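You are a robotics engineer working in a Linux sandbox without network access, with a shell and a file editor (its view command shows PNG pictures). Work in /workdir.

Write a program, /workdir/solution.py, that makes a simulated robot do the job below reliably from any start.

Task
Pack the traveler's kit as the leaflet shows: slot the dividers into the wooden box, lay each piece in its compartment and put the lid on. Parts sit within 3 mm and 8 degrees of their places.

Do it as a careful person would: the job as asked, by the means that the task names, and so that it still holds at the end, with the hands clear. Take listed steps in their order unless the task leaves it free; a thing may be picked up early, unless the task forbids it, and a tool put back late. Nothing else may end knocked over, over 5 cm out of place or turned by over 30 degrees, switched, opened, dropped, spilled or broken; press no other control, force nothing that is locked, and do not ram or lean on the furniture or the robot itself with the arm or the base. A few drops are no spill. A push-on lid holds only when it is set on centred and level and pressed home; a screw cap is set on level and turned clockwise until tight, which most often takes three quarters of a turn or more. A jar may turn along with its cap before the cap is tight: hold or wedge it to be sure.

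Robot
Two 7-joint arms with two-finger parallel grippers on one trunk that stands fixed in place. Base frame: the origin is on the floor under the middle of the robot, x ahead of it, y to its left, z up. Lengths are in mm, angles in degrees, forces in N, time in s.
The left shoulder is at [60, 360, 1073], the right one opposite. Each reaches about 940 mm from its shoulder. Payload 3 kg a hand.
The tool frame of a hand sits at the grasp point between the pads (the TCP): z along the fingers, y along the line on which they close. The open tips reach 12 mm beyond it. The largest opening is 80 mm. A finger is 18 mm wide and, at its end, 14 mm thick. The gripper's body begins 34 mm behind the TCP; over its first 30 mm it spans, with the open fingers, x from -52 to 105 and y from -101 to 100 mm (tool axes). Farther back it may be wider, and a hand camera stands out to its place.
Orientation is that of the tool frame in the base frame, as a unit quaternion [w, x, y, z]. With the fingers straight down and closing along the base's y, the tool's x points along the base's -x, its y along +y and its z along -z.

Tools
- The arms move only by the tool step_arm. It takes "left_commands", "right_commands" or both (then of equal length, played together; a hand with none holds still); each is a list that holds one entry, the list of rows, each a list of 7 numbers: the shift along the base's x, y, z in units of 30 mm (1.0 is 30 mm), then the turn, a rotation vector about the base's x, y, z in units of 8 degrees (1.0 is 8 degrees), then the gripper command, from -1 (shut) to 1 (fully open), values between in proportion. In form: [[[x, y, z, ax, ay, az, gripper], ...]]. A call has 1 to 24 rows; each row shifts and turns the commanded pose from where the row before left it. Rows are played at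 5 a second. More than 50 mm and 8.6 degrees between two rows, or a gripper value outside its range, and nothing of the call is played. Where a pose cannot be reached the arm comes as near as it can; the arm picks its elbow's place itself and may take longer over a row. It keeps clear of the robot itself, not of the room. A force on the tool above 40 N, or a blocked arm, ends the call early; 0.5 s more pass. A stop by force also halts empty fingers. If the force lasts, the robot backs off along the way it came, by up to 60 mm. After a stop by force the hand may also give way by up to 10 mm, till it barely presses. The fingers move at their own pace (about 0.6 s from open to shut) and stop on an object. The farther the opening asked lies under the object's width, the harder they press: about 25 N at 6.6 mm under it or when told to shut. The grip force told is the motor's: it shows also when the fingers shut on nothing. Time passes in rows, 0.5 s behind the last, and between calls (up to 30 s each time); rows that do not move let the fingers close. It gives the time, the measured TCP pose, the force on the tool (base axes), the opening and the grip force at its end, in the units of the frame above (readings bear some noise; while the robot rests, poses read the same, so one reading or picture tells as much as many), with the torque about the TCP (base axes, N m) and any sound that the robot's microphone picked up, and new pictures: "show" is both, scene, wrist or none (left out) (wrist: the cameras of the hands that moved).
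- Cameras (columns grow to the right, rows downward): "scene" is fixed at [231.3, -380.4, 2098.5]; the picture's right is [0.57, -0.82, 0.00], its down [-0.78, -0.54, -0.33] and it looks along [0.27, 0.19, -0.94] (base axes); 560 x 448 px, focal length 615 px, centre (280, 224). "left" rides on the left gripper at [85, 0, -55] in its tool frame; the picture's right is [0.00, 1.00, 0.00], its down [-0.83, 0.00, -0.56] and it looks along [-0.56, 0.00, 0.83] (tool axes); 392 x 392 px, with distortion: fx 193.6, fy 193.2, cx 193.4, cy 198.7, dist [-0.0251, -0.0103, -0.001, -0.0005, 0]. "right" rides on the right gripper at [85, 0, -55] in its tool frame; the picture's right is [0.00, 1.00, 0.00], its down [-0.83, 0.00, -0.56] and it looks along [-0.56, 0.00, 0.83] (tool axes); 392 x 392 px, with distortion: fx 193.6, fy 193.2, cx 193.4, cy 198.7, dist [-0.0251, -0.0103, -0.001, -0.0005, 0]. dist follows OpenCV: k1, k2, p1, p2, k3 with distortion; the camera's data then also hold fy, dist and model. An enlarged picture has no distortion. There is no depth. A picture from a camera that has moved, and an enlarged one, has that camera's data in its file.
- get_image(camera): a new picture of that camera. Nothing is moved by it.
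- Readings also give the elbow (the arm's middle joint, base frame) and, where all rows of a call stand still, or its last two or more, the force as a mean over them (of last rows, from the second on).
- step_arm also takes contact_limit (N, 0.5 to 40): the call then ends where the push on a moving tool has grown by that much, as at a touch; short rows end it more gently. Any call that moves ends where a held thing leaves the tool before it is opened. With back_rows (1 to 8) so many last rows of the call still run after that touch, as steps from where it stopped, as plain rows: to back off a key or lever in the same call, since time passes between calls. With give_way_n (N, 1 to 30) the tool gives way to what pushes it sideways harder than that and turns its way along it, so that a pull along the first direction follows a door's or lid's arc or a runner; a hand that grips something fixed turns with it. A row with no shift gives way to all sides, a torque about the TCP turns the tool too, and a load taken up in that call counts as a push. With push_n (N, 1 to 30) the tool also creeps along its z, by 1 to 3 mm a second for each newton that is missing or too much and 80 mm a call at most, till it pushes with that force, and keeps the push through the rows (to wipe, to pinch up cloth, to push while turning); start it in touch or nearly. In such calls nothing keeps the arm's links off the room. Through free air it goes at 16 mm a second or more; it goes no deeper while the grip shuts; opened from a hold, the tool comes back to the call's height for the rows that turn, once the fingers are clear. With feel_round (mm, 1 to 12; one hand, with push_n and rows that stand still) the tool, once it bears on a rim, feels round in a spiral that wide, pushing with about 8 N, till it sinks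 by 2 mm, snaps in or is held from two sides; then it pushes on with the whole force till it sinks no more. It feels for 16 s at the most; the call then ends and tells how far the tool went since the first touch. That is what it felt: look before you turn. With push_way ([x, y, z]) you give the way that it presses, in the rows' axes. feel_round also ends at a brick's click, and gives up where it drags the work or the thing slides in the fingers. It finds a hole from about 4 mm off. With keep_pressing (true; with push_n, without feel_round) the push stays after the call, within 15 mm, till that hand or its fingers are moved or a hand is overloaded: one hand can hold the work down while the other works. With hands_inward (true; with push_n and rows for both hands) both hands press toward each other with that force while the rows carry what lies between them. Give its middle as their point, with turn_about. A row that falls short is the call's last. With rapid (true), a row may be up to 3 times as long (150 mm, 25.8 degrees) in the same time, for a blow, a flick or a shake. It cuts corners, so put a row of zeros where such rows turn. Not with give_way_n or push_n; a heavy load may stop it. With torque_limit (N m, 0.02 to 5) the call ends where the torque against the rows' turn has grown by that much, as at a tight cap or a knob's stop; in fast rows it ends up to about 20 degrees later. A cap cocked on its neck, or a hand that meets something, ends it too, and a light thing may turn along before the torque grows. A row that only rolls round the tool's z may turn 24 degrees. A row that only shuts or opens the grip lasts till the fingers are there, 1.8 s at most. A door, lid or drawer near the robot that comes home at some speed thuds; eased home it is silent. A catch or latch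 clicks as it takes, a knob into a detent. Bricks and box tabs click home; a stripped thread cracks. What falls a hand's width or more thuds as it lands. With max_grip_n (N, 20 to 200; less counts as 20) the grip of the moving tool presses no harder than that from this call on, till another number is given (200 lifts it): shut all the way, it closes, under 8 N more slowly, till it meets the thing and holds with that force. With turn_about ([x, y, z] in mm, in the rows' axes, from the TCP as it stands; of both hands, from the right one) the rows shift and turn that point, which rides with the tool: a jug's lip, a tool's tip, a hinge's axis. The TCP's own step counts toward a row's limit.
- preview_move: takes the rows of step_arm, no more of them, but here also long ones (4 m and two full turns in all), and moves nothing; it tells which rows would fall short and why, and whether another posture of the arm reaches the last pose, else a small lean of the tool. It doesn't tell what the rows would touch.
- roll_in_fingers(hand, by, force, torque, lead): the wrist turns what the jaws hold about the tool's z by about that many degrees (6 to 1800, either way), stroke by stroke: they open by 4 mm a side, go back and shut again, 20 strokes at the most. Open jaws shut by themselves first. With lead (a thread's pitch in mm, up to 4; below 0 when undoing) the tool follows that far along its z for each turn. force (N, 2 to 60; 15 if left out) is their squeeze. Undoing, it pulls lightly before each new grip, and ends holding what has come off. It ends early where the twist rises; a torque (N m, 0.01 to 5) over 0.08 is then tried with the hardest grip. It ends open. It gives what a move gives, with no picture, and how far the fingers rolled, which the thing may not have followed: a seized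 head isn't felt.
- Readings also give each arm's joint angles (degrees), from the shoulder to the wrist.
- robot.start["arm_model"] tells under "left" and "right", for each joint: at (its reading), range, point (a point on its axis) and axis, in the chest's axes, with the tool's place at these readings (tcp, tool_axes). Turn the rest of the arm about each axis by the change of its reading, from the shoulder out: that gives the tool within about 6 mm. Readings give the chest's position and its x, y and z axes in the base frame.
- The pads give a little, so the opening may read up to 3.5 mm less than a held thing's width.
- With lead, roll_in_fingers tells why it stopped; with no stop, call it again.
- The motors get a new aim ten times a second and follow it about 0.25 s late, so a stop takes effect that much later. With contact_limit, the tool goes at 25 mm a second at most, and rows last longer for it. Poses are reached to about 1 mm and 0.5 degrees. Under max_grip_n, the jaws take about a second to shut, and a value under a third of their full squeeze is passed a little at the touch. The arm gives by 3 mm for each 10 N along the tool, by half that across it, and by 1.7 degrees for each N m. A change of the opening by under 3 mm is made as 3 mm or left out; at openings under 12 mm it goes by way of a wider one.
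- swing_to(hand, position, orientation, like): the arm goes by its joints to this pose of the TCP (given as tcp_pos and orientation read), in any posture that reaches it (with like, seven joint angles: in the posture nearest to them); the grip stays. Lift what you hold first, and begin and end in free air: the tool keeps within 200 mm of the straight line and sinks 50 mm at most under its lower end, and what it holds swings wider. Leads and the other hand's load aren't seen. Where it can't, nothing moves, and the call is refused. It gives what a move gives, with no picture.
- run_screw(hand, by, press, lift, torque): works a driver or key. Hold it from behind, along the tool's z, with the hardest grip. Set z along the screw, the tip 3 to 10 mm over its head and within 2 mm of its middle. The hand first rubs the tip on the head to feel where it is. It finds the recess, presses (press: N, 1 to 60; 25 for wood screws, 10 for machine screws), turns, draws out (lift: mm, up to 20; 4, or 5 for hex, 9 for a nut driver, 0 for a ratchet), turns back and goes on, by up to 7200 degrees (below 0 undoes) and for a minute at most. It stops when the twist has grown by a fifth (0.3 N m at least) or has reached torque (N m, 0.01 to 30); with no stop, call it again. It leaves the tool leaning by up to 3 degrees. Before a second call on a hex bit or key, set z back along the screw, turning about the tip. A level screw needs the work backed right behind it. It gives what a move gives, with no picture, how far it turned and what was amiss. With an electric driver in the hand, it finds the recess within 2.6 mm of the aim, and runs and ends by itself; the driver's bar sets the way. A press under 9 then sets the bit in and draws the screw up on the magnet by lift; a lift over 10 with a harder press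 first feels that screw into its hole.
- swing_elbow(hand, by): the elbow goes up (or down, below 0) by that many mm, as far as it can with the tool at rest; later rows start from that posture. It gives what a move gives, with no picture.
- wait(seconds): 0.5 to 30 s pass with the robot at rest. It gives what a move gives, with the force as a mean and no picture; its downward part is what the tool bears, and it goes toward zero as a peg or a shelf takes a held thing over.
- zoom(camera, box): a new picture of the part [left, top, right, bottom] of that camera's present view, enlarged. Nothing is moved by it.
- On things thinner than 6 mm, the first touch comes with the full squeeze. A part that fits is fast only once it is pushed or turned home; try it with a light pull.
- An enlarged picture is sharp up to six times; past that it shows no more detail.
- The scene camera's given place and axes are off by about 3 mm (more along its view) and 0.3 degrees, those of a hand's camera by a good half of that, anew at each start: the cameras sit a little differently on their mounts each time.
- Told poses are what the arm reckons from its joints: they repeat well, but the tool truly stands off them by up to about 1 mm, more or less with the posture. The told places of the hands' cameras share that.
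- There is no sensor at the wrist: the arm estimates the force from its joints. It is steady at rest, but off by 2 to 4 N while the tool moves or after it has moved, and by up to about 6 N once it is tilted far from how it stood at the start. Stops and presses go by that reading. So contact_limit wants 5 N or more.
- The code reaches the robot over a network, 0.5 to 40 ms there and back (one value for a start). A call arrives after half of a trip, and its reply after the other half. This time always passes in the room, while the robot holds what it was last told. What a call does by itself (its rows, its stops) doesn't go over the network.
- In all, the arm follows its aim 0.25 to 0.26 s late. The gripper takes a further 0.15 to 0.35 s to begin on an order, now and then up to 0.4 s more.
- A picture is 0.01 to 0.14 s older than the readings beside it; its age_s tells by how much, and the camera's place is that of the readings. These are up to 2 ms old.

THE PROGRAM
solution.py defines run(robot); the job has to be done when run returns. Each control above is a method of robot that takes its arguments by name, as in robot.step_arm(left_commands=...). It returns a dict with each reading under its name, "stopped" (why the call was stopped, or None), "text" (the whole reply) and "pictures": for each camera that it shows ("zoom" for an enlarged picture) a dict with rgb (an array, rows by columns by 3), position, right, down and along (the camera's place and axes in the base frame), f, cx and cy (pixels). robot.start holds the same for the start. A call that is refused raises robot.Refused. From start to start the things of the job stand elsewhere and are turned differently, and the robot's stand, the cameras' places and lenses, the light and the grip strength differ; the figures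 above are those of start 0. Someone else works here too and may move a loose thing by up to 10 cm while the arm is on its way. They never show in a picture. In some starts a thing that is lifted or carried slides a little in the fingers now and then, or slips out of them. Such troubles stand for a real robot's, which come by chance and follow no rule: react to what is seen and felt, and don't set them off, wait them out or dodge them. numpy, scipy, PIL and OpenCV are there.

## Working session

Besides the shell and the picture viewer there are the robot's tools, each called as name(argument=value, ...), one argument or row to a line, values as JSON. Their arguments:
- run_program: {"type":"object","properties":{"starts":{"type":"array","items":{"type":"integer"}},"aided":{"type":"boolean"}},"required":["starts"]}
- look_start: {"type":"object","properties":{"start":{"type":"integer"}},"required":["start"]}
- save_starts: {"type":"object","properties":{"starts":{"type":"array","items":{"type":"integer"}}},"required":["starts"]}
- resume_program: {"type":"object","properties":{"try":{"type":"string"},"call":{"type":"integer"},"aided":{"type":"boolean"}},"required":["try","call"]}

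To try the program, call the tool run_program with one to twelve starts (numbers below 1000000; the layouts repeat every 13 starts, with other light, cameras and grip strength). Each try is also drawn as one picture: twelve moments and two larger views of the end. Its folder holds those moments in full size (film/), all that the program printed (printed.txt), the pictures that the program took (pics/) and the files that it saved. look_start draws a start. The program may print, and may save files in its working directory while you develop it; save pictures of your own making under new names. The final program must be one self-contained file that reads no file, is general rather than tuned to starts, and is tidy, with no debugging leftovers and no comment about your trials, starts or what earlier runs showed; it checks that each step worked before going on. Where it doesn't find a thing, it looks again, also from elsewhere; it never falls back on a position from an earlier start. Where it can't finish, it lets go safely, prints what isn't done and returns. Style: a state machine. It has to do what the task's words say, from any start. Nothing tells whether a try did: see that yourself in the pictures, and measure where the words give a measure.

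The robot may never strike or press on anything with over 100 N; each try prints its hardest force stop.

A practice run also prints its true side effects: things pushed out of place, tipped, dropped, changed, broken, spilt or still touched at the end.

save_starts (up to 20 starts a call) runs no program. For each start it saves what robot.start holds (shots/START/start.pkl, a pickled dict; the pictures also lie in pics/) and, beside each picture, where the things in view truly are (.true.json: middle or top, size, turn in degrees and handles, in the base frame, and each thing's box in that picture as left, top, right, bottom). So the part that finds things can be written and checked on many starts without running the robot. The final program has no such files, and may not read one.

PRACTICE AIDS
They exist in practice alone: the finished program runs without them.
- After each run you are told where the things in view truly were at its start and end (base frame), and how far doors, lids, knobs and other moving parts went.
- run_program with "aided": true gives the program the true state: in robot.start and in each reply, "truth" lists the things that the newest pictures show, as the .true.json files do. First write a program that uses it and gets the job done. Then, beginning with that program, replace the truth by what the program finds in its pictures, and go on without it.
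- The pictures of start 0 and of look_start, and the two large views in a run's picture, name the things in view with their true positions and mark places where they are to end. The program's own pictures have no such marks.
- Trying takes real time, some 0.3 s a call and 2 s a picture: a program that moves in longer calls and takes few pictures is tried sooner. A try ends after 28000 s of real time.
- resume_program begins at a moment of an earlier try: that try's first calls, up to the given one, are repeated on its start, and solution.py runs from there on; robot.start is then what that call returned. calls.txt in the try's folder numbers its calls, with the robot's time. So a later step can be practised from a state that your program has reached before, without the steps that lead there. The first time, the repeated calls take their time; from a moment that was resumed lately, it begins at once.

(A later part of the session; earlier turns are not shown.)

```bash
cd /workdir && cat dev/p5.py | head -520
```

```text
# ---------------------------------------------------------------------------------- the job

PARK = {"left": (430, 430, 1050), "right": (480, -340, 1020)}
OUTLOOKS = [[(568, 37, 1085, 38), (673, -161, 1085, 18), (705, -382, 1085, -2)],
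            [(560, 110, 1050, 25), (690, -40, 1050, 0), (720, -230, 1050, 10), (690, -380, 1050, -25)]]
SEARCH_ORDER = ["lid", "divider rest", "pink tickets", "stamp box", "teal tape", "red tape", "tree tin",
                "manila tags", "key rest", "bee tin"]
OFFER = frame((600, 30, 1010), -150, 0, -90)  # how the left hand holds a fallen divider out to the right one
REST_SLOTS, REST_FLOOR, KEY_BED = (34, 0, -34), 4, 11
UNDER_RIM = 30.0
SEEN = 0.45
MOST_SETBACKS, MOST_ATTEMPTS = 25, 16


def sideways(name, off):
    """How far a divider's worse end lies beside its slot."""
    return abs(off[1, 3]) + abs(off[1, 0]) * KINDS[name].size[0] / 2


def seated(name, held):
    """A thing's pose in the tool frame once the pads have centred and squared it."""
    held = held.copy()
    if not KINDS[name].round and name != "lid":
        held = held @ frame(yaw=-wrap(np.degrees(np.arctan2(held[1, 0], held[1, 1])), 90))
    held[1, 3] = 0
    return held


class Packer:
    """The job as a state machine: each state is a method that returns the next one."""

    def __init__(self, robot):
        self.left, self.right = Arm(robot, "left"), Arm(robot, "right")
        self.arms = {"left": self.left, "right": self.right}
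        self.arm = self.left
        self.world = None
        self.todo, self.unchecked, self.passed = list(PLACES), [], set()
        self.arranged, self.box_goal, self.to_clear = False, None, []
        self.name = self.move = self.deliver = None  # the thing at hand, its move and the state that ends this
        self.held = self.first_sight = self.taken_at = None
        self.left_at = {}  # where each thing last left the fingers
        self.rounds = 0  # how often the held divider has been levelled
        self.setbacks, self.attempts, self.corrections, self.doubts = Counter(), Counter(), Counter(), Counter()

    # ---- moving and looking

    def park(self):
        self.arm.travel(upright(*PARK[self.arm.hand], 0))

    def use(self, hand):
        if self.arm is not self.arms[hand]:
            self.park()
            self.arm = self.arms[hand]

    def vantage(self, point, height, beyond=45.0):
        """An upright pose within reach and clear of the wall from which the camera sees the point from above."""
        shoulder, yaw = SHOULDERS[self.arm.hand], bearing(self.arm.hand, point)
        far = np.linalg.norm(point[:2] - shoulder[:2])
        radius = min(far + beyond, 770)
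        x, y, _ = shoulder + radius * heading(yaw)
        y = max(y, self.world.wall + 130)
        return upright(x, y, TABLE + max(height, 1.4 * (far - radius + 85) - 55), yaw)

    def screens(self, name):
        """What may hide part of that thing: the box, the dividers and a piece that lies on it."""
        hiding = ["box", *DIVIDERS, *self.on_top(name)]
        return [(pose, KINDS[other].blocks) for other, pose in self.world.poses.items()
                if other != name and other in hiding]

    def masked(self, view):
        """The view, less what the hand holds."""
        if self.held is not None:
            view.screens.append((self.arm.pose @ self.held, KINDS[self.name].blocks))
        return view

    def require(self, name, quality, claim="where it was"):
        """Insists that a fit bears the claim out; each time it did not, a little less will do."""
        if quality < SEEN - 0.06 * min(self.doubts[name], 3):
            self.doubts[name] += 1
            raise Setback(f"the {name} is not {claim}")

    def packed(self):
        return [name for name in PLACES if name not in self.todo]

    def on_top(self, name):
        return [top for top in self.packed() if LIES_ON.get(top) == name]

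    def set_box(self, pose):
        self.world = self.world.with_box(laid_on(TABLE, pose))
        self.world.poses.update({name: self.world.place(name) for name in self.packed()})

    def check_box(self, shift=6.0, turn=3.0, leniency=-0.1):
        """Measures the box anew; returns its pose as the camera sees it."""
        fittings = [name for name in self.packed() if name in DIVIDERS]
        view = self.masked(self.arm.look())
        searches = (shift, turn, 2), (shift, turn, 0), (2, 1, 1)  # one alone may mix up the two edges of a wall
        fits = [fit([view], "box", self.world.poses["box"], *ranges, fittings=fittings) for ranges in searches]
        pose, quality = max(fits, key=lambda found: found[1])
        self.require("box", quality + leniency)
        self.set_box(pose)
        return pose

    def box_stands(self):
        """Whether the box still stands on the table, about where it did."""
        try:
            self.check_box()
        except Setback:
            return False
        return True

    def calibrate_on(self, name, pose):
        """Finds how the camera sits on its mount; returns the pictures and the thing's pose."""
        spot = self.vantage(pose[:3, 3], 150, beyond=0)
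        views = []
        for turn in (-50, 40, 130):
            self.arm.travel(upright(*spot[:2, 3], TABLE + 150, bearing(self.arm.hand, spot[:3, 3]) + turn))
            views.append(self.arm.look(corners_of(name, pose), 0.05))
        rough = [fit([view], name, pose, 14, 4, 6)[0] for view in views]
        pose = frame((*np.median([p[:2, 3] for p in rough], axis=0), pose[2, 3]), yaw_of(rough[1]))
        pose, mount, quality = calibrate(views, name, pose)
        if quality < 0.6:
            raise Setback(f"the {self.arm.hand} camera could not be checked on the {name}")
        self.arm.mount[:], self.arm.calibrated = mount, True
        return views, pose

    def find_borders(self, views):
        """Finds the table's wooden trim, in front and at the wall, and the foot of the leaflet."""
        self.right.cast[:] = table_cast(views)
        wood, white = colour_map(views, "wood", TABLE), colour_map(views, "white", TABLE)
        near = border(wood, grid(span(500, 640, 2), [-150]), span(168, 192, 1), span(-250, 250, 10))
        right = border(wood, grid([720], span(-700, -440, 2)), [yaw_of(near) + 90], span(-130, 130, 5))
        far = border(white, grid(span(880, 1020, 2), span(-260, -60, 20)), span(-12, 12, 1), span(-170, 170, 5))
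        self.world = World({}, {"near": near, "right": right, "far": far})
        self.right.wall = self.world.wall

    def find_box(self, views, before):
        """The box's pose, the right way round; before is where it last stood, if that is known."""
        fittings = [name for name in self.packed() if name in DIVIDERS]
        box, _ = search(views, KINDS["box"], self.world.inset > 0)
        box, quality = fit(views, "box", box, 14, 6, 4, fittings=fittings if before is None else ())
        if quality < SEEN:
            raise Setback("the box was not found")
        box = laid_on(TABLE, box)
        if before is not None:
            return same_way(box, before)
        close, box = self.calibrate_on("box", box)
        return box @ frame(yaw=180 * (end_sign(close, "box", box, [(box, WALLS)]) < 0))

    def find_dividers(self, views, rest, names):
        """Which of these dividers stand in which slot of their rest."""
        best = (0, {})
        for turned in (rest, rest @ frame(yaw=90)):
            fits = {(name, slot): fit(views, name, turned @ frame((0, slot, REST_FLOOR)), 7, 3)
                    for name in names for slot in REST_SLOTS}
            for slots in itertools.permutations(REST_SLOTS, len(names)):
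                chosen = {name: fits[name, slot] for name, slot in zip(names, slots)}
                merit = sum(chosen[name][1] * (1 + rank / 100) for rank, name in enumerate(names))  # last ones first
                best = max(best, (merit, chosen), key=lambda entry: entry[0])
        return {name: pose for name, (pose, quality) in best[1].items() if quality > SEEN - 0.05}

    def find_things(self, views, wanted, known):
        """Looks for each thing where it is known to have been, then all over the table."""
        poses, free = self.world.poses, np.uint8(self.world.inset > 0)
        paint(free, footprint("box", poses["box"], 8), 0)

        def confirm(name, guesses, least):
            merit = best = 0
            for count, (guess, match) in enumerate(guesses, 1):
                pose, quality = fit(views, name, guess, 6, 6 if KINDS[name].turn else 0)
                if quality > least and quality + match > merit:
                    poses[name], merit, best = pose, quality + match, quality
                if count >= 3 and best > SEEN:
                    break
            if best:
                paint(free, footprint(name, poses[name], 10), 0)
            return bool(best)

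        names = [name for name in SEARCH_ORDER if name in wanted or "rest" in name]
        stayed = [name for name in names if name in known and confirm(name, [(laid_on(TABLE, known[name]), 0)], 0.55)]
        for name in [name for name in names if name not in stayed]:
            confirm(name, likely_spots(views, name, free.copy()), 0.2)
        dividers = [name for name in DIVIDERS if name in wanted]
        if dividers and "divider rest" in poses:
            poses.update(self.find_dividers(views, poses["divider rest"], dividers))
        if "key" in wanted and "key rest" in poses:  # too thin to be seen from afar; a close look comes later
            set_aside = "key" in known and known["key"][2, 3] < TABLE + 3 and self.name != "key"
            poses["key"] = known["key"] if set_aside else shifted(poses["key rest"], KEY_BED * UP)

    def sight_area(self, name, spot, outline, aside, beyond):
        """Pictures, one from either side, of the area with that outline round the spot."""
        views, height = [], 250 if name == "lid" else 190
        for side in (-aside, aside):
            self.arm.travel(self.vantage(apply(spot, (0, side, 0)), height, beyond))
            views.append(self.masked(self.arm.look(apply(spot, at_height(outline, 0)), 0)))
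        return views

    def find_stray(self, name, last):
        """Looks closely round where a thing was last; it may have fallen on top of others."""
        last, others, screens = laid_on(TABLE, last), self.world.without(name), self.screens(name)
        views = self.sight_area(name, last, disc(KINDS[name].size[0] + 170), 45, 45)
        tries = rummage(views, name, last, np.maximum(others.relief(0) - 2, TABLE), screens)
        tries = rated(tries, views, name, others.poses, screens)
        if name in DIVIDERS:
            tries = sorted(tries + honed(tries, views, name, others.poses, screens), key=lambda found: -found[1])
        pose, quality = tries[0]
        if name in DIVIDERS and quality > SEEN - 0.1:  # so thin a thing's height takes a sharper, more slanting look
            views = self.sight_area(name, laid_on(pose[2, 3] + 11, pose), KINDS[name].outline(25), 80, 0)
            closer = honed(tries, views, name, others.poses, screens)[0]
            pose, quality = closer if closer[1] > max(SEEN, quality - 0.1) else tries[0]
            pose = pose if lies_flat(pose) else same_way(pose, last)
        if quality > SEEN:
            self.world.poses[name] = laid_on(TABLE, pose) if pose[2, 3] < TABLE + 3 and lean_of(pose) < 4 else pose
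        return quality > SEEN

    def pinpoint(self, name, guess):
        """Looks closely at a thing, and wider if it lies well off the guess; returns its pose and fit."""
        screens = self.screens(name)
        view = self.arm.look(corners_of(name, guess), 0.25 if name in PIECES else 0.1)
        if lies_flat(guess):
            return fit([view], name, guess, 5, 3, screens=screens)
        if name in DIVIDERS and inside(self.world.poses["box"], guess):  # the walls hide its ends
            return fit([view], name, guess, (0, 6), 8, screens=screens)
        first = best_of([identify([view], name, guess, 7, screens)], [view], name, screens)
        if name not in PIECES or first[1] > 0.8:
            return first
        view = self.arm.look(corners_of(name, guess), 0.6)
        nearby = paint(np.zeros(SHAPE, np.uint8), apply(guess, at_height(oblong(36, 36), 0)), 1)
        found = same_way(search([view], KINDS[name], nearby > 0, guess[2, 3])[0], guess)
        rough, _ = best_of([identify([view], name, at, 12, screens) for at in (guess, found)], [view], name, screens)
        view = self.arm.look(corners_of(name, rough), 0.25)
        second = best_of([identify([view], name, rough, 3, screens)], [view], name, screens)
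        return first if first[1] > second[1] else second

    def inspect(self, name):
        """Goes to where a thing was last seen and finds how it lies."""
        self.arm.travel(self.vantage(self.world.poses[name][:3, 3], 140 if name in PIECES else 170))
        pose, quality = self.pinpoint(name, self.world.poses[name])
        self.require(name, quality)
        self.world.poses[name] = pose

    def sight_held(self, guess):
        """A view of the held thing, and its pose in the tool frame as seen there."""
        arm, name = self.arm, self.name
        view = arm.look(corners_of(name, arm.pose @ guess), 0.2)
        seen, quality = fit_held([view], name, arm.pose, guess)
        self.require(name, quality + 0.1, "seen in the fingers")
        return view, seen

    def follow_piece(self):
        """Takes note if the held piece has slid. Its depth is seen with a steady error, so only a change counts."""
        first_view, first = self.first_sight
        view, seen = self.sight_held(first)
        slip = seen @ inverse(first)
        if "tin" in self.name:  # it only fits into its compartment as it was taken
            if self.doubts["seal"] < 3 and seal_moved(first_view, view, self.held):
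                self.doubts["seal"] += 1
                raise Setback(f"the {self.name} has moved in the fingers")
        elif np.linalg.norm(slip[:3, 3]) > 1.5 or abs(rotation_vector(slip[:3, :3])[1]) > 3:
            self.held = seated(self.name, slip @ self.held)

    def follow_divider(self):
        """Takes note where the held divider's end is, right under the camera. False if it has sunk or is gone."""
        arm, (length, _, height), sunk = self.arm, KINDS[self.name].size, None
        end = np.array([np.sign(self.held[0, 0]) * length / 2, 0, height])
        for window in (16, 7):
            view = arm.look(apply(arm.pose @ self.held, end + grid([-window, window], [0], [0])), 0.2)
            seen, quality = fit_held([view], self.name, arm.pose, self.held)
            if quality > SEEN - 0.1:
                along, _, sunk = apply(seen, end) - apply(self.held, end)
                self.held = shifted(self.held, (along, 0, 0))
        return self.rounds > 2 if sunk is None else sunk < 1.5

    def above_slots(self):
        """Takes the held divider over its place, askew; returns by how much it is turned."""
        skew = (20 if self.name == "long divider" else 26) * np.sign(winding(self.arm.hand, self.move.leave))
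        self.arm.travel(self.tool_for(self.place_of_held(), 62, skew) @ frame((-22, 0, 0)), 25)
        return skew

    def line_up(self):
        """Brings the held divider over its slots. False if it hangs so low that it keeps pushing the box along."""
        for _ in range(2):
            self.check_box(9)
            place = self.place_of_held()
            off = inverse(place) @ self.arm.pose @ self.held
            self.held = self.held @ frame((-off[0, 3], 0, 0))  # lengthwise the walls have centred it
            if sideways(self.name, off) < 2.5:
                return True
            self.arm.move(self.tool_for(place, UNDER_RIM))
        return False

    def sight_packed(self, name, height, aside=0.0):
        """How a packed thing lies off its place, as seen from so high over it and so far to its near side."""
        spots = apply(self.world.place(name), grid([0], [-aside, aside], [0]))
        self.arm.travel(aloft(self.arm.aim))
        self.arm.opening = 80
        self.arm.travel(self.vantage(min(spots, key=lambda spot: np.linalg.norm(spot - SHOULDERS["right"])), height))
        box = self.check_box()
        if name in PIECES:  # the walls right round it tell its place best
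            view = self.arm.look(apply(box @ frame((*PLACES[name][:2, 3], RIM)), at_height(oblong(96, 80), 0)), 0.05)
            closer, quality = fit([view], "box", box, 2, 0, fittings=DIVIDERS)
            box = closer if quality > SEEN else box
        pose, quality = self.pinpoint(name, box @ PLACES[name])
        if quality < SEEN - 0.1:
            self.not_done(name)
            raise Setback(f"the {name} is not in its place")
        return inverse(box @ PLACES[name]) @ pose

    def tool_for(self, place, height=0.0, turn=0.0):
        """The tool's pose with the held thing so high over its place, and turned."""
        return place @ frame((0, 0, height), turn) @ inverse(self.held)

    def place_of_held(self):
        """The held thing's place, the way round that was planned."""
        places = [self.world.place(self.name) @ frame(yaw=yaw) for yaw in own_turns(self.name)]
        return min(places, key=lambda place: abs(wrap(yaw_of(place) - yaw_of(self.move.leave @ self.held))))

    def let_go(self, opening):
        self.world.poses[self.name] = self.left_at[self.name] = self.arm.pose @ self.held
        self.held = None
        self.arm.grip(opening, 3)

    def set_down(self):
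        """Returns the held thing to where it was taken."""
        arm = self.arm
        for aside in (0, 1.2, -1.2):
            spot = self.taken_at @ frame((0, aside, 0))
            self.arm.travel(shifted(spot, 20 * UP), 25)
            if arm.touch(spot, 8) < 4:
                break
        self.let_go(self.move.opening)

    def done_with(self, name):
        """Counts a thing as packed but not yet checked; before the lid goes on, all pieces are checked again."""
        self.todo.remove(name)
        self.unchecked.insert(0, name)
        if self.todo == ["lid"]:
            self.unchecked += [other for other in PIECES[::-1] if other not in (name, "teal tape")]
        self.set_box(self.world.poses["box"])

    def not_done(self, name):
        self.unchecked = []
        self.passed.discard(name)
        self.todo = [other for other in PLACES if other in self.todo or other == name]

    # ---- states

    def begin(self):
        self.use("right")
        return self.survey

    def survey(self):
        """Finds the table's borders and all things that are not yet packed."""
        if self.name == "lid" and self.world.poses.get("lid", frame())[2, 3] > TABLE + 5:
            return self.seek_lid
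        if self.held is None:
            self.use("right")
            self.arm.opening = 80
        name, known, views = self.name, self.world.poses if self.world else {}, []
        wanted = [other for other in self.todo if self.held is None or other != name]
        for outlooks in OUTLOOKS:
            for outlook in outlooks:
                self.arm.travel(upright(*outlook))
                views.append(self.masked(self.arm.zoom(78, 0, 230)))
            if not known:
                self.find_borders(views)
            box = self.find_box(views, known.get("box"))
            if not known:  # more exactly, now that the camera's mount is known
                self.find_borders(views)
            self.world.poses = {"box": box}
            self.set_box(box)
            self.find_things(views, wanted, known)
            for other in [other for other in wanted if other in known and other in (name, *DIVIDERS)]:
                if other in DIVIDERS and other in self.left_at:
                    self.find_stray(other, self.left_at[other])
                elif other == "key" or other not in self.world.poses:
                    self.find_stray(other, known[other])
                elif other == name != "lid" and self.setbacks[name] > 2:  # it may not lie as things do at first
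                    self.find_stray(name, self.world.poses[name])
            known = {**known, **self.world.poses}
            missing = [other for other in wanted if other not in self.world.poses]
            if not missing:
                break
        else:
            self.world.poses = known
            raise Setback(f"the {missing[0]} was not found")
        if "long divider" in wanted:
            self.inspect("long divider")
        self.arranged = False
        if self.held is None:
            return self.choose
        within_reach = np.isfinite(strain(self.arm.hand, self.tool_for(self.place_of_held())))
        return self.level if within_reach else self.put_back

    def choose(self):
        """Picks the next step and the thing for it."""
        if self.unchecked:
            self.name = self.unchecked[0]
            return self.verify_divider if self.name in DIVIDERS else self.verify_piece
        if not self.todo:
            return self.finish
        if not self.arranged:
            self.arranged, self.box_goal, self.to_clear = True, None, []
            names = [name for name in self.todo if not self.world.astray(name)]
            if not self.world.serves(names, 2):
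                plan = self.world.box_goal(names) or self.world.box_goal(names[:1])
                self.box_goal, self.to_clear = plan or (None, [])
        if self.box_goal is not None and not self.to_clear:
            return self.slide_box
        clearing = bool(self.to_clear)
        self.name = self.to_clear.pop(0) if clearing else self.todo[0]
        self.attempts[self.name] += 1
        if self.attempts[self.name] > MOST_ATTEMPTS:
            return self.finish
        if self.name != "lid":
            self.inspect(self.name)
        return self.plan_clearing if clearing else self.plan_packing

    def plan_packing(self):
        """Finds a way to take the thing straight to its place."""
        name = self.name
        self.move = self.world.packing(name)
        if not self.move:
            return self.plan_clearing
        self.use(self.move.hand)
        if name == "lid" and not self.arm.calibrated:
            self.world.poses[name] = self.calibrate_on(name, self.world.poses[name])[1]
            return self.plan_packing
        if name in DIVIDERS:
            self.deliver = self.hand_over if lies_flat(self.world.poses[name]) else self.level
        else:
            self.deliver = self.fit_lid if name == "lid" else self.lay
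        return self.fetch

    def plan_clearing(self):
        """Finds a way to get a thing to a better spot, or names another that has to go first."""
        name, world = self.name, self.world
        if name in PIECES and not inside(world.poses["box"], world.poses[name]):
            self.move = world.staging(name, self.box_goal)
            if self.move:
                self.deliver = self.stage
                return self.fetch
            ways = world.fetching(name)
            if not ways and self.box_goal is None and self.doubts["room"] < 2 and world.without("box").fetching(name):
                self.doubts["room"] += 1
                self.box_goal, self.to_clear = world.box_goal(self.todo, name) or (None, [])
                if self.box_goal is not None:
                    return self.choose
            self.move = world.pulling(name) if not ways or self.doubts["way"] else None
            if self.move:
                self.arranged = self.box_goal is None
                return self.hook if "tape" in name else self.drag
        twin = "second short divider"
        if name == "first short divider" and not inside(world.poses["box"], world.poses[name]) and world.packing(twin):
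            world.poses[name], world.poses[twin] = world.poses[twin], world.poses[name]
            self.left_at[twin] = self.left_at.pop(name, world.poses[twin])
            return self.choose
        self.move = world.rescuing(name) if name in DIVIDERS and name in self.left_at else None
        if self.move:
            self.deliver = self.stage
            return self.fetch
        blocker = world.blocker(name)
        if not blocker:
            self.doubts["way"] += 1
            raise Setback(f"no way to the {name} was found")
        self.to_clear[:0] = [blocker, name] if self.box_goal is not None else [blocker]
        return self.choose

    def slide_box(self):
        """Pulls the box by a wall to where all its places can be reached."""
        self.use("right")
        arm = self.arm
        self.arm.travel(self.vantage(self.world.poses["box"][:3, 3], 170, 0))
        self.check_box()
        move = self.world.sliding(self.box_goal)
        if not move:
            raise Setback("no way to the box was found")
        arm.opening = move.opening
        self.arm.travel(aloft(move.take))
        self.check_box(8, leniency=0.25)
        if arm.touch(move.take, 8) > 2.5 or not 3 < arm.grip(0) < 8:
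            raise Setback("the fingers did not get the box's wall")
        arm.move(move.leave, 6, 1.5)
        arm.grip(move.opening)
        self.set_box(self.box_goal)
        self.left_at.update({name: pose for name, pose in self.world.poses.items() if inside(self.box_goal, pose)})
        self.box_goal = None
        self.arm.travel(self.vantage(self.world.poses["box"][:3, 3], 170, 0))
        self.check_box(15, 8)
        return self.choose

    def hover(self):
        """Goes over the thing at hand and sees once more that it is there; returns its pose and the tool's for it."""
        arm, name, move = self.arm, self.name, self.move
        pose = self.world.poses[name]
        arm.opening = max(move.opening, 40)
        self.arm.travel(aloft(shifted(move.take, 35 * UP)))
        view = arm.look(corners_of(name, pose), 0.25)
        shift, turn = (0, 5) if name in DIVIDERS else 5, 4 if KINDS[name].turn else 0
        seen, quality = fit([view], name, pose, shift, turn, screens=self.screens(name))
        self.require(name, quality + 0.1)
        if name in PIECES and end_sign([view], name, seen) < 0:
            raise Setback(f"the {name} lies the other way round")
        arm.opening = move.opening
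        take = seen @ inverse(pose) @ move.take
        arm.move(shifted(take, 18 * UP), 20)
        return seen, take

    def grasp(self):
        """Shuts the fingers on the thing at hand; returns its pose in the tool frame."""
        arm, name = self.arm, self.name
        seen, take = self.hover()
        if arm.touch(take, 10) > (4 if lies_flat(seen) else 2.5):
            raise Setback(f"the fingers met something on their way down to the {name}")
        if arm.grip(0) < 1:
            raise Setback(f"the fingers found no {name}")
        face = upper_face(seen) if lies_flat(seen) else frame()
        return seated(name, inverse(arm.pose) @ seen @ face) @ inverse(face)
```

```bash
cd /workdir && sed -n 520,800p dev/p5.py
```

```text
    def fetch(self):
        """Grasps the thing at hand and lifts it."""
        arm, name, held = self.arm, self.name, self.grasp()
        if self.deliver == self.lay:
            self.first_sight = self.sight_held(held)
        self.held, self.taken_at, self.rounds = held, arm.pose, 0
        in_box = inside(self.world.poses["box"], self.world.poses.pop(name))
        arm.rise(15, 5)
        if name in DIVIDERS and in_box and arm is self.right and not self.box_stands():
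            arm.touch(self.taken_at, 10)
            self.let_go(self.move.opening)
            raise Setback(f"the {name} is wedged in the box")
        if name == "lid" or name in DIVIDERS and in_box:  # it may hang aslant
            arm.rise(45)
        return self.deliver

    def hand_over(self):
        """Turns the fallen divider upright with the left hand, and has the right one take it from above."""
        left, right, name = self.left, self.right, self.name
        lay_at = self.taken_at @ self.held
        face, on_edge = lay_at @ upper_face(lay_at), left.width < 15
        if on_edge or lean_of(face) > 28:  # drawn off what it leans on, and tipped if need be, it falls flat
            away = unit(face[:3, 2] * (1, 1, 0))
            tip = -12 * on_edge * np.copysign(1, away @ self.taken_at[:3, 1])
            self.taken_at = shifted(self.taken_at, 14 * away + 3 * on_edge * UP) @ frame(roll=tip)
            return self.put_back
        left.travel(upright(*OFFER[:3, 3], -60), 25)
        left.swing(OFFER, left.joints)
        if (left.pose @ self.held)[2, 2] < 0:
            left.roll(-180)
        pinch, standing = self.move, left.pose @ self.held
        self.move = self.world.having(**{name: standing}).packing(name, (12, 0), left.pose) or pinch
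        if self.move is pinch:
            raise Setback(f"no way to take the {name} over was found")
        self.arm, self.world.poses[name] = right, standing
        above = right.in_bounds(shifted(self.move.take, 120 * UP))
        try:
            right.travel(above)
            held = self.grasp()
        except Setback:
            self.arm, self.move = left, pinch
            right.grip(30)
            right.move(above, 20)
            right.travel(upright(*PARK["right"], 0))
            raise
        finally:
            del self.world.poses[name]
        left.grip(40, 3)
        self.held, self.taken_at, self.deliver = held, laid_on(lay_at[2, 3], lay_at) @ inverse(held), self.level
        left.move(left.aim @ frame((0, 0, -120)), 25)
        right.move(shifted(right.aim, (0, -120, 0)), 25)
        left.travel(upright(*PARK["left"], 0))
        return self.level

    def drag(self):
        """Presses the fingertips on a piece and draws it along."""
        arm, name, move = self.arm, self.name, self.move
        pose = self.world.poses[name]
        arm.opening = move.opening
        self.arm.travel(shifted(move.take, 12 * UP))
        if not 1.5 < arm.touch(shifted(move.take, -12 * UP), 5, 3) < 16.5:
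            raise Setback(f"the fingertips did not meet the {name}")
        arm.press(move.leave @ inverse(move.take) @ shifted(move.take, (arm.aim[2, 3] - move.take[2, 3]) * UP), 8)
        self.world.poses[name] = laid_on(pose[2, 3], arm.pose @ inverse(move.take) @ pose)
        arm.rise(12, 6)
        return self.choose

    def hook(self):
        """Dips a finger into a tape's hole and draws the tape along."""
        arm, name, move = self.arm, self.name, self.move
        arm.opening = move.opening
        arm.travel(shifted(move.take, (HOOK + 10) * UP))
        if arm.touch(move.take, 5, 3) > HOOK / 2:
            raise Setback(f"the finger did not get into the {name}")
        arm.move(move.leave, 5)
        self.world.poses[name] = move.leave @ inverse(move.take) @ self.world.poses[name]
        arm.rise(HOOK + 10, 5)
        return self.choose

    def stage(self):
        """Sets the held thing down where it can be taken better."""
        arm, leave = self.arm, self.move.leave
        self.arm.travel(shifted(leave, 15 * UP), 25)
        arm.touch(shifted(leave, 0.5 * UP), 6)
        self.let_go(self.move.opening)
        self.world.poses[self.name] = laid_on(TABLE, self.world.poses[self.name])
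        return self.survey if self.name in DIVIDERS else self.choose

    def level(self):
        """Stands the held divider on a wall of the box: that squares it in the fingers and tells how low it hangs."""
        self.attempts[self.name] += 1
        self.rounds += 1
        if self.attempts[self.name] > MOST_ATTEMPTS:
            return self.finish
        if self.rounds > 4:
            return self.put_back
        if self.attempts[self.name] > 2:  # an earlier attempt may have pushed the box
            self.above_slots()
            self.check_box(12, 5)
        place, box = self.place_of_held(), self.world.poses["box"]
        spots = grid([0], [-70.5, 70.5], [RIM]) if self.name == "long divider" else grid([-115.5, 115.5], [0], [RIM])
        wall = min((shifted(place, spot - place[:3, 3]) for spot in apply(box, spots)),
                   key=lambda wall: strain("right", self.tool_for(wall)) + reach_to(wall) / 1000)
        self.arm.travel(self.tool_for(wall, 28), 25)
        hang = self.arm.touch(self.tool_for(wall, -12), 12) - 12
        if hang > 3:  # it may be aslant, and sit tight
            hang = self.arm.touch(self.tool_for(wall, -4), 25, 2) - 4
        if not -8 < hang < 10:
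            raise Setback(f"the {self.name} did not meet the box's wall")
        self.held = self.held @ frame((0, 0, -hang))
        return self.slot

    def slot(self):
        """Brings the held divider in askew, straightens it under the rim and lowers it into its slots."""
        arm, name, skew = self.arm, self.name, self.above_slots()
        if not self.follow_divider():
            return self.level
        self.check_box()
        place = self.place_of_held()
        arm.move(self.tool_for(place, 46, skew), 10, 4)
        if arm.touch(self.tool_for(place, UNDER_RIM, skew), 6) > 2:
            return self.level
        turns = skew * np.linspace(1, 0, 13) ** 1.5
        arm.follow([self.tool_for(place, UNDER_RIM, turn) for turn in turns])
        for aside in (0, 1.2, -1.2):
            if not self.line_up():
                break
            place = self.place_of_held() @ frame((0, aside, 0))
            arm.move(self.tool_for(place, 26))
            short = arm.touch(self.tool_for(place, -5), 9, 3) - 5
            if short > 3:
                arm.move(self.tool_for(place, UNDER_RIM), 5)
                if self.box_stands():
                    continue
                short = arm.touch(self.tool_for(place, -8), 20, 3) - 8  # it is stuck, and the box came up with it
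            self.let_go(16)
            self.world.poses[name] = place
            if short < 3:
                self.done_with(name)
            return self.choose
        arm.follow([self.tool_for(self.place_of_held(), UNDER_RIM, turn) for turn in turns[::-1]])
        return self.level

    def lay(self):
        """Lowers the held piece into its compartment as far as the fingers fit, and lets it go."""
        arm, name = self.arm, self.name
        self.arm.travel(aloft(self.tool_for(self.place_of_held())), 25)
        self.follow_piece()
        self.check_box()
        pose, place = arm.pose @ self.held, self.place_of_held()
        middle = apply(pose, (0, 0, KINDS[name].size[2] / 2))
        turn = wrap(yaw_of(place) - yaw_of(pose))
        release = frame(place[:3, 3], turn) @ frame(-middle) @ arm.pose
        release[:3, :3] = upright(0, 0, 0, twist_of(release))[:3, :3]
        release[2, 3] = place[2, 3] + KINDS[name].size[2] - HOLDS[name][0] + TIP + HOLDS[name][1]
        arm.move(shifted(release, (TABLE + RIM + TIP + 16 - release[2, 3]) * UP), 10)
        arm.touch(release, 6)
        self.let_go(KINDS[name].size[1] + 1.5 if name != "key" else 14)
        self.done_with(name)
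        arm.rise(25, 10)
        return self.choose

    def verify_divider(self):
        """Looks at a divider from the side, where one that stands too high also seems to be beside its slots."""
        name = self.name
        if sideways(name, self.sight_packed(name, 170, 60)) > 2.5:
            self.not_done(name)
            raise Setback(f"the {name} is not down in its slots")
        self.passed.add(self.unchecked.pop(0))
        return self.choose

    def verify_piece(self):
        """Measures how a packed piece lies, and has it set right if it is off."""
        name, off = self.name, self.sight_packed(self.name, 140)
        error = max(np.linalg.norm(off[:2, 3]) / 3, abs(yaw_of(off)) / 8 * ("tape" not in name))
        place, retake = self.world.place(name), name in LIES_ON
        self.world.poses[name], self.move = place @ off, None
        if error > (1 if self.corrections[name] > 2 else 0.7 if name in self.passed else 0.6):
            self.corrections[name] += 1
            if self.corrections[name] > MOST_ATTEMPTS / 2:
                return self.finish
            stubborn = "tin" in name and self.corrections[name] > 1  # a tin may follow the fingers' turn only in part
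            turn = yaw_of(off) * (1 if "tape" in name else -1 if stubborn else 0)
            goals = between(place @ frame(yaw=turn), place @ off, 3)[:2]  # all the way, or else half of it
            self.move = self.world.packing(name) if retake else self.world.dragging(name, goals)
        if self.move and retake:
            self.not_done(name)
        elif self.move:
            self.unchecked += self.on_top(name)
            return self.drag
        elif error > 1:
            raise Setback(f"the {name} can't be reached in its compartment")
        else:
            self.passed.add(self.unchecked.pop(0))
        return self.choose

    def fit_lid(self):
        """Lowers the lid onto the box till it is felt to be home."""
        arm = self.arm
        for _ in range(3):
            self.arm.travel(self.world.peephole(arm.hand, self.tool_for(self.place_of_held(), 35), self.held), 20)
            self.held = self.sight_held(self.held)[1]
            self.check_box(12, 5)
            place = self.place_of_held()
            arm.move(self.tool_for(place, 16), 15)
            arm.move(self.tool_for(place, 11), 15)
            if arm.touch(self.tool_for(place, -4), 9, 3) - 4 < 2:
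                self.let_go(self.move.opening)
                self.world.poses["lid"] = place
                return self.verify_lid
            arm.move(self.tool_for(place, 20), 5)
        raise Setback("the lid did not go home")

    def verify_lid(self):
        """Sees whether the lid lies level on the box; if not, it is taken up again."""
        arm, place = self.arm, self.world.poses["lid"]
        arm.rise(30, 10)
        arm.opening = 80
        self.arm.travel(self.vantage(place[:3, 3], 190, 0))
        pose, quality = fit([arm.look(corners_of("lid", place), 0.1)], "lid", place, 6, 3, 7, 3)
        off = inverse(place) @ pose
        if quality < SEEN:
            raise Setback("the lid is not on the box")
        self.world.poses["lid"] = pose
        if off[2, 3] < 3 and lean_of(off) < 1.5:
            self.todo.remove("lid")
        return self.choose

    def seek_lid(self):
        """Looks for a lid that has come down on the box or beside it; the box itself may then be hidden."""
        last = self.world.poses["lid"]
        self.arm.opening = 80
        if self.find_stray("lid", last):
            return self.choose
        self.world.poses["lid"] = laid_on(TABLE, last)
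        return self.survey

    def put_back(self):
        self.set_down()
        return self.survey

    def recover(self):
        """Gets clear after a setback, and finds out whether the fingers still hold their thing."""
        arm, name = self.arm, self.name
        self.setbacks[name] += 1
        excess = sum(self.setbacks.values()) - MOST_SETBACKS
        if excess > 0:
            return self.finish if excess < 3 else None
        if self.held is not None and arm.grip(0, 3) < 1:
            self.let_go(self.move.opening)
            if name in PIECES and np.linalg.norm((self.world.poses[name] - self.world.place(name))[:2, 3]) < 25:
                self.done_with(name)
                return self.choose
        if self.held is None:
            arm.grip(max(arm.width + 8, arm.opening) if arm.opening < 1 else arm.opening)
        arm.move(aloft(arm.aim), 10)
        if self.held is None:
            return self.survey
        return self.survey if self.deliver == self.level else self.put_back

    def finish(self):
        """Frees the hand and takes it out of the way."""
        if self.held is not None:
            self.set_down()
        self.park()
        return None


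def run(robot):
    packer = Packer(robot)
    state = packer.begin
    while state:
        try:
            state = state()
        except (Setback, robot.Refused) as setback:
            print(f"Setback: {setback}.")
            state = packer.recover
    if packer.todo or packer.unchecked:
        print("Not done:", ", ".join(packer.unchecked + packer.todo))
```

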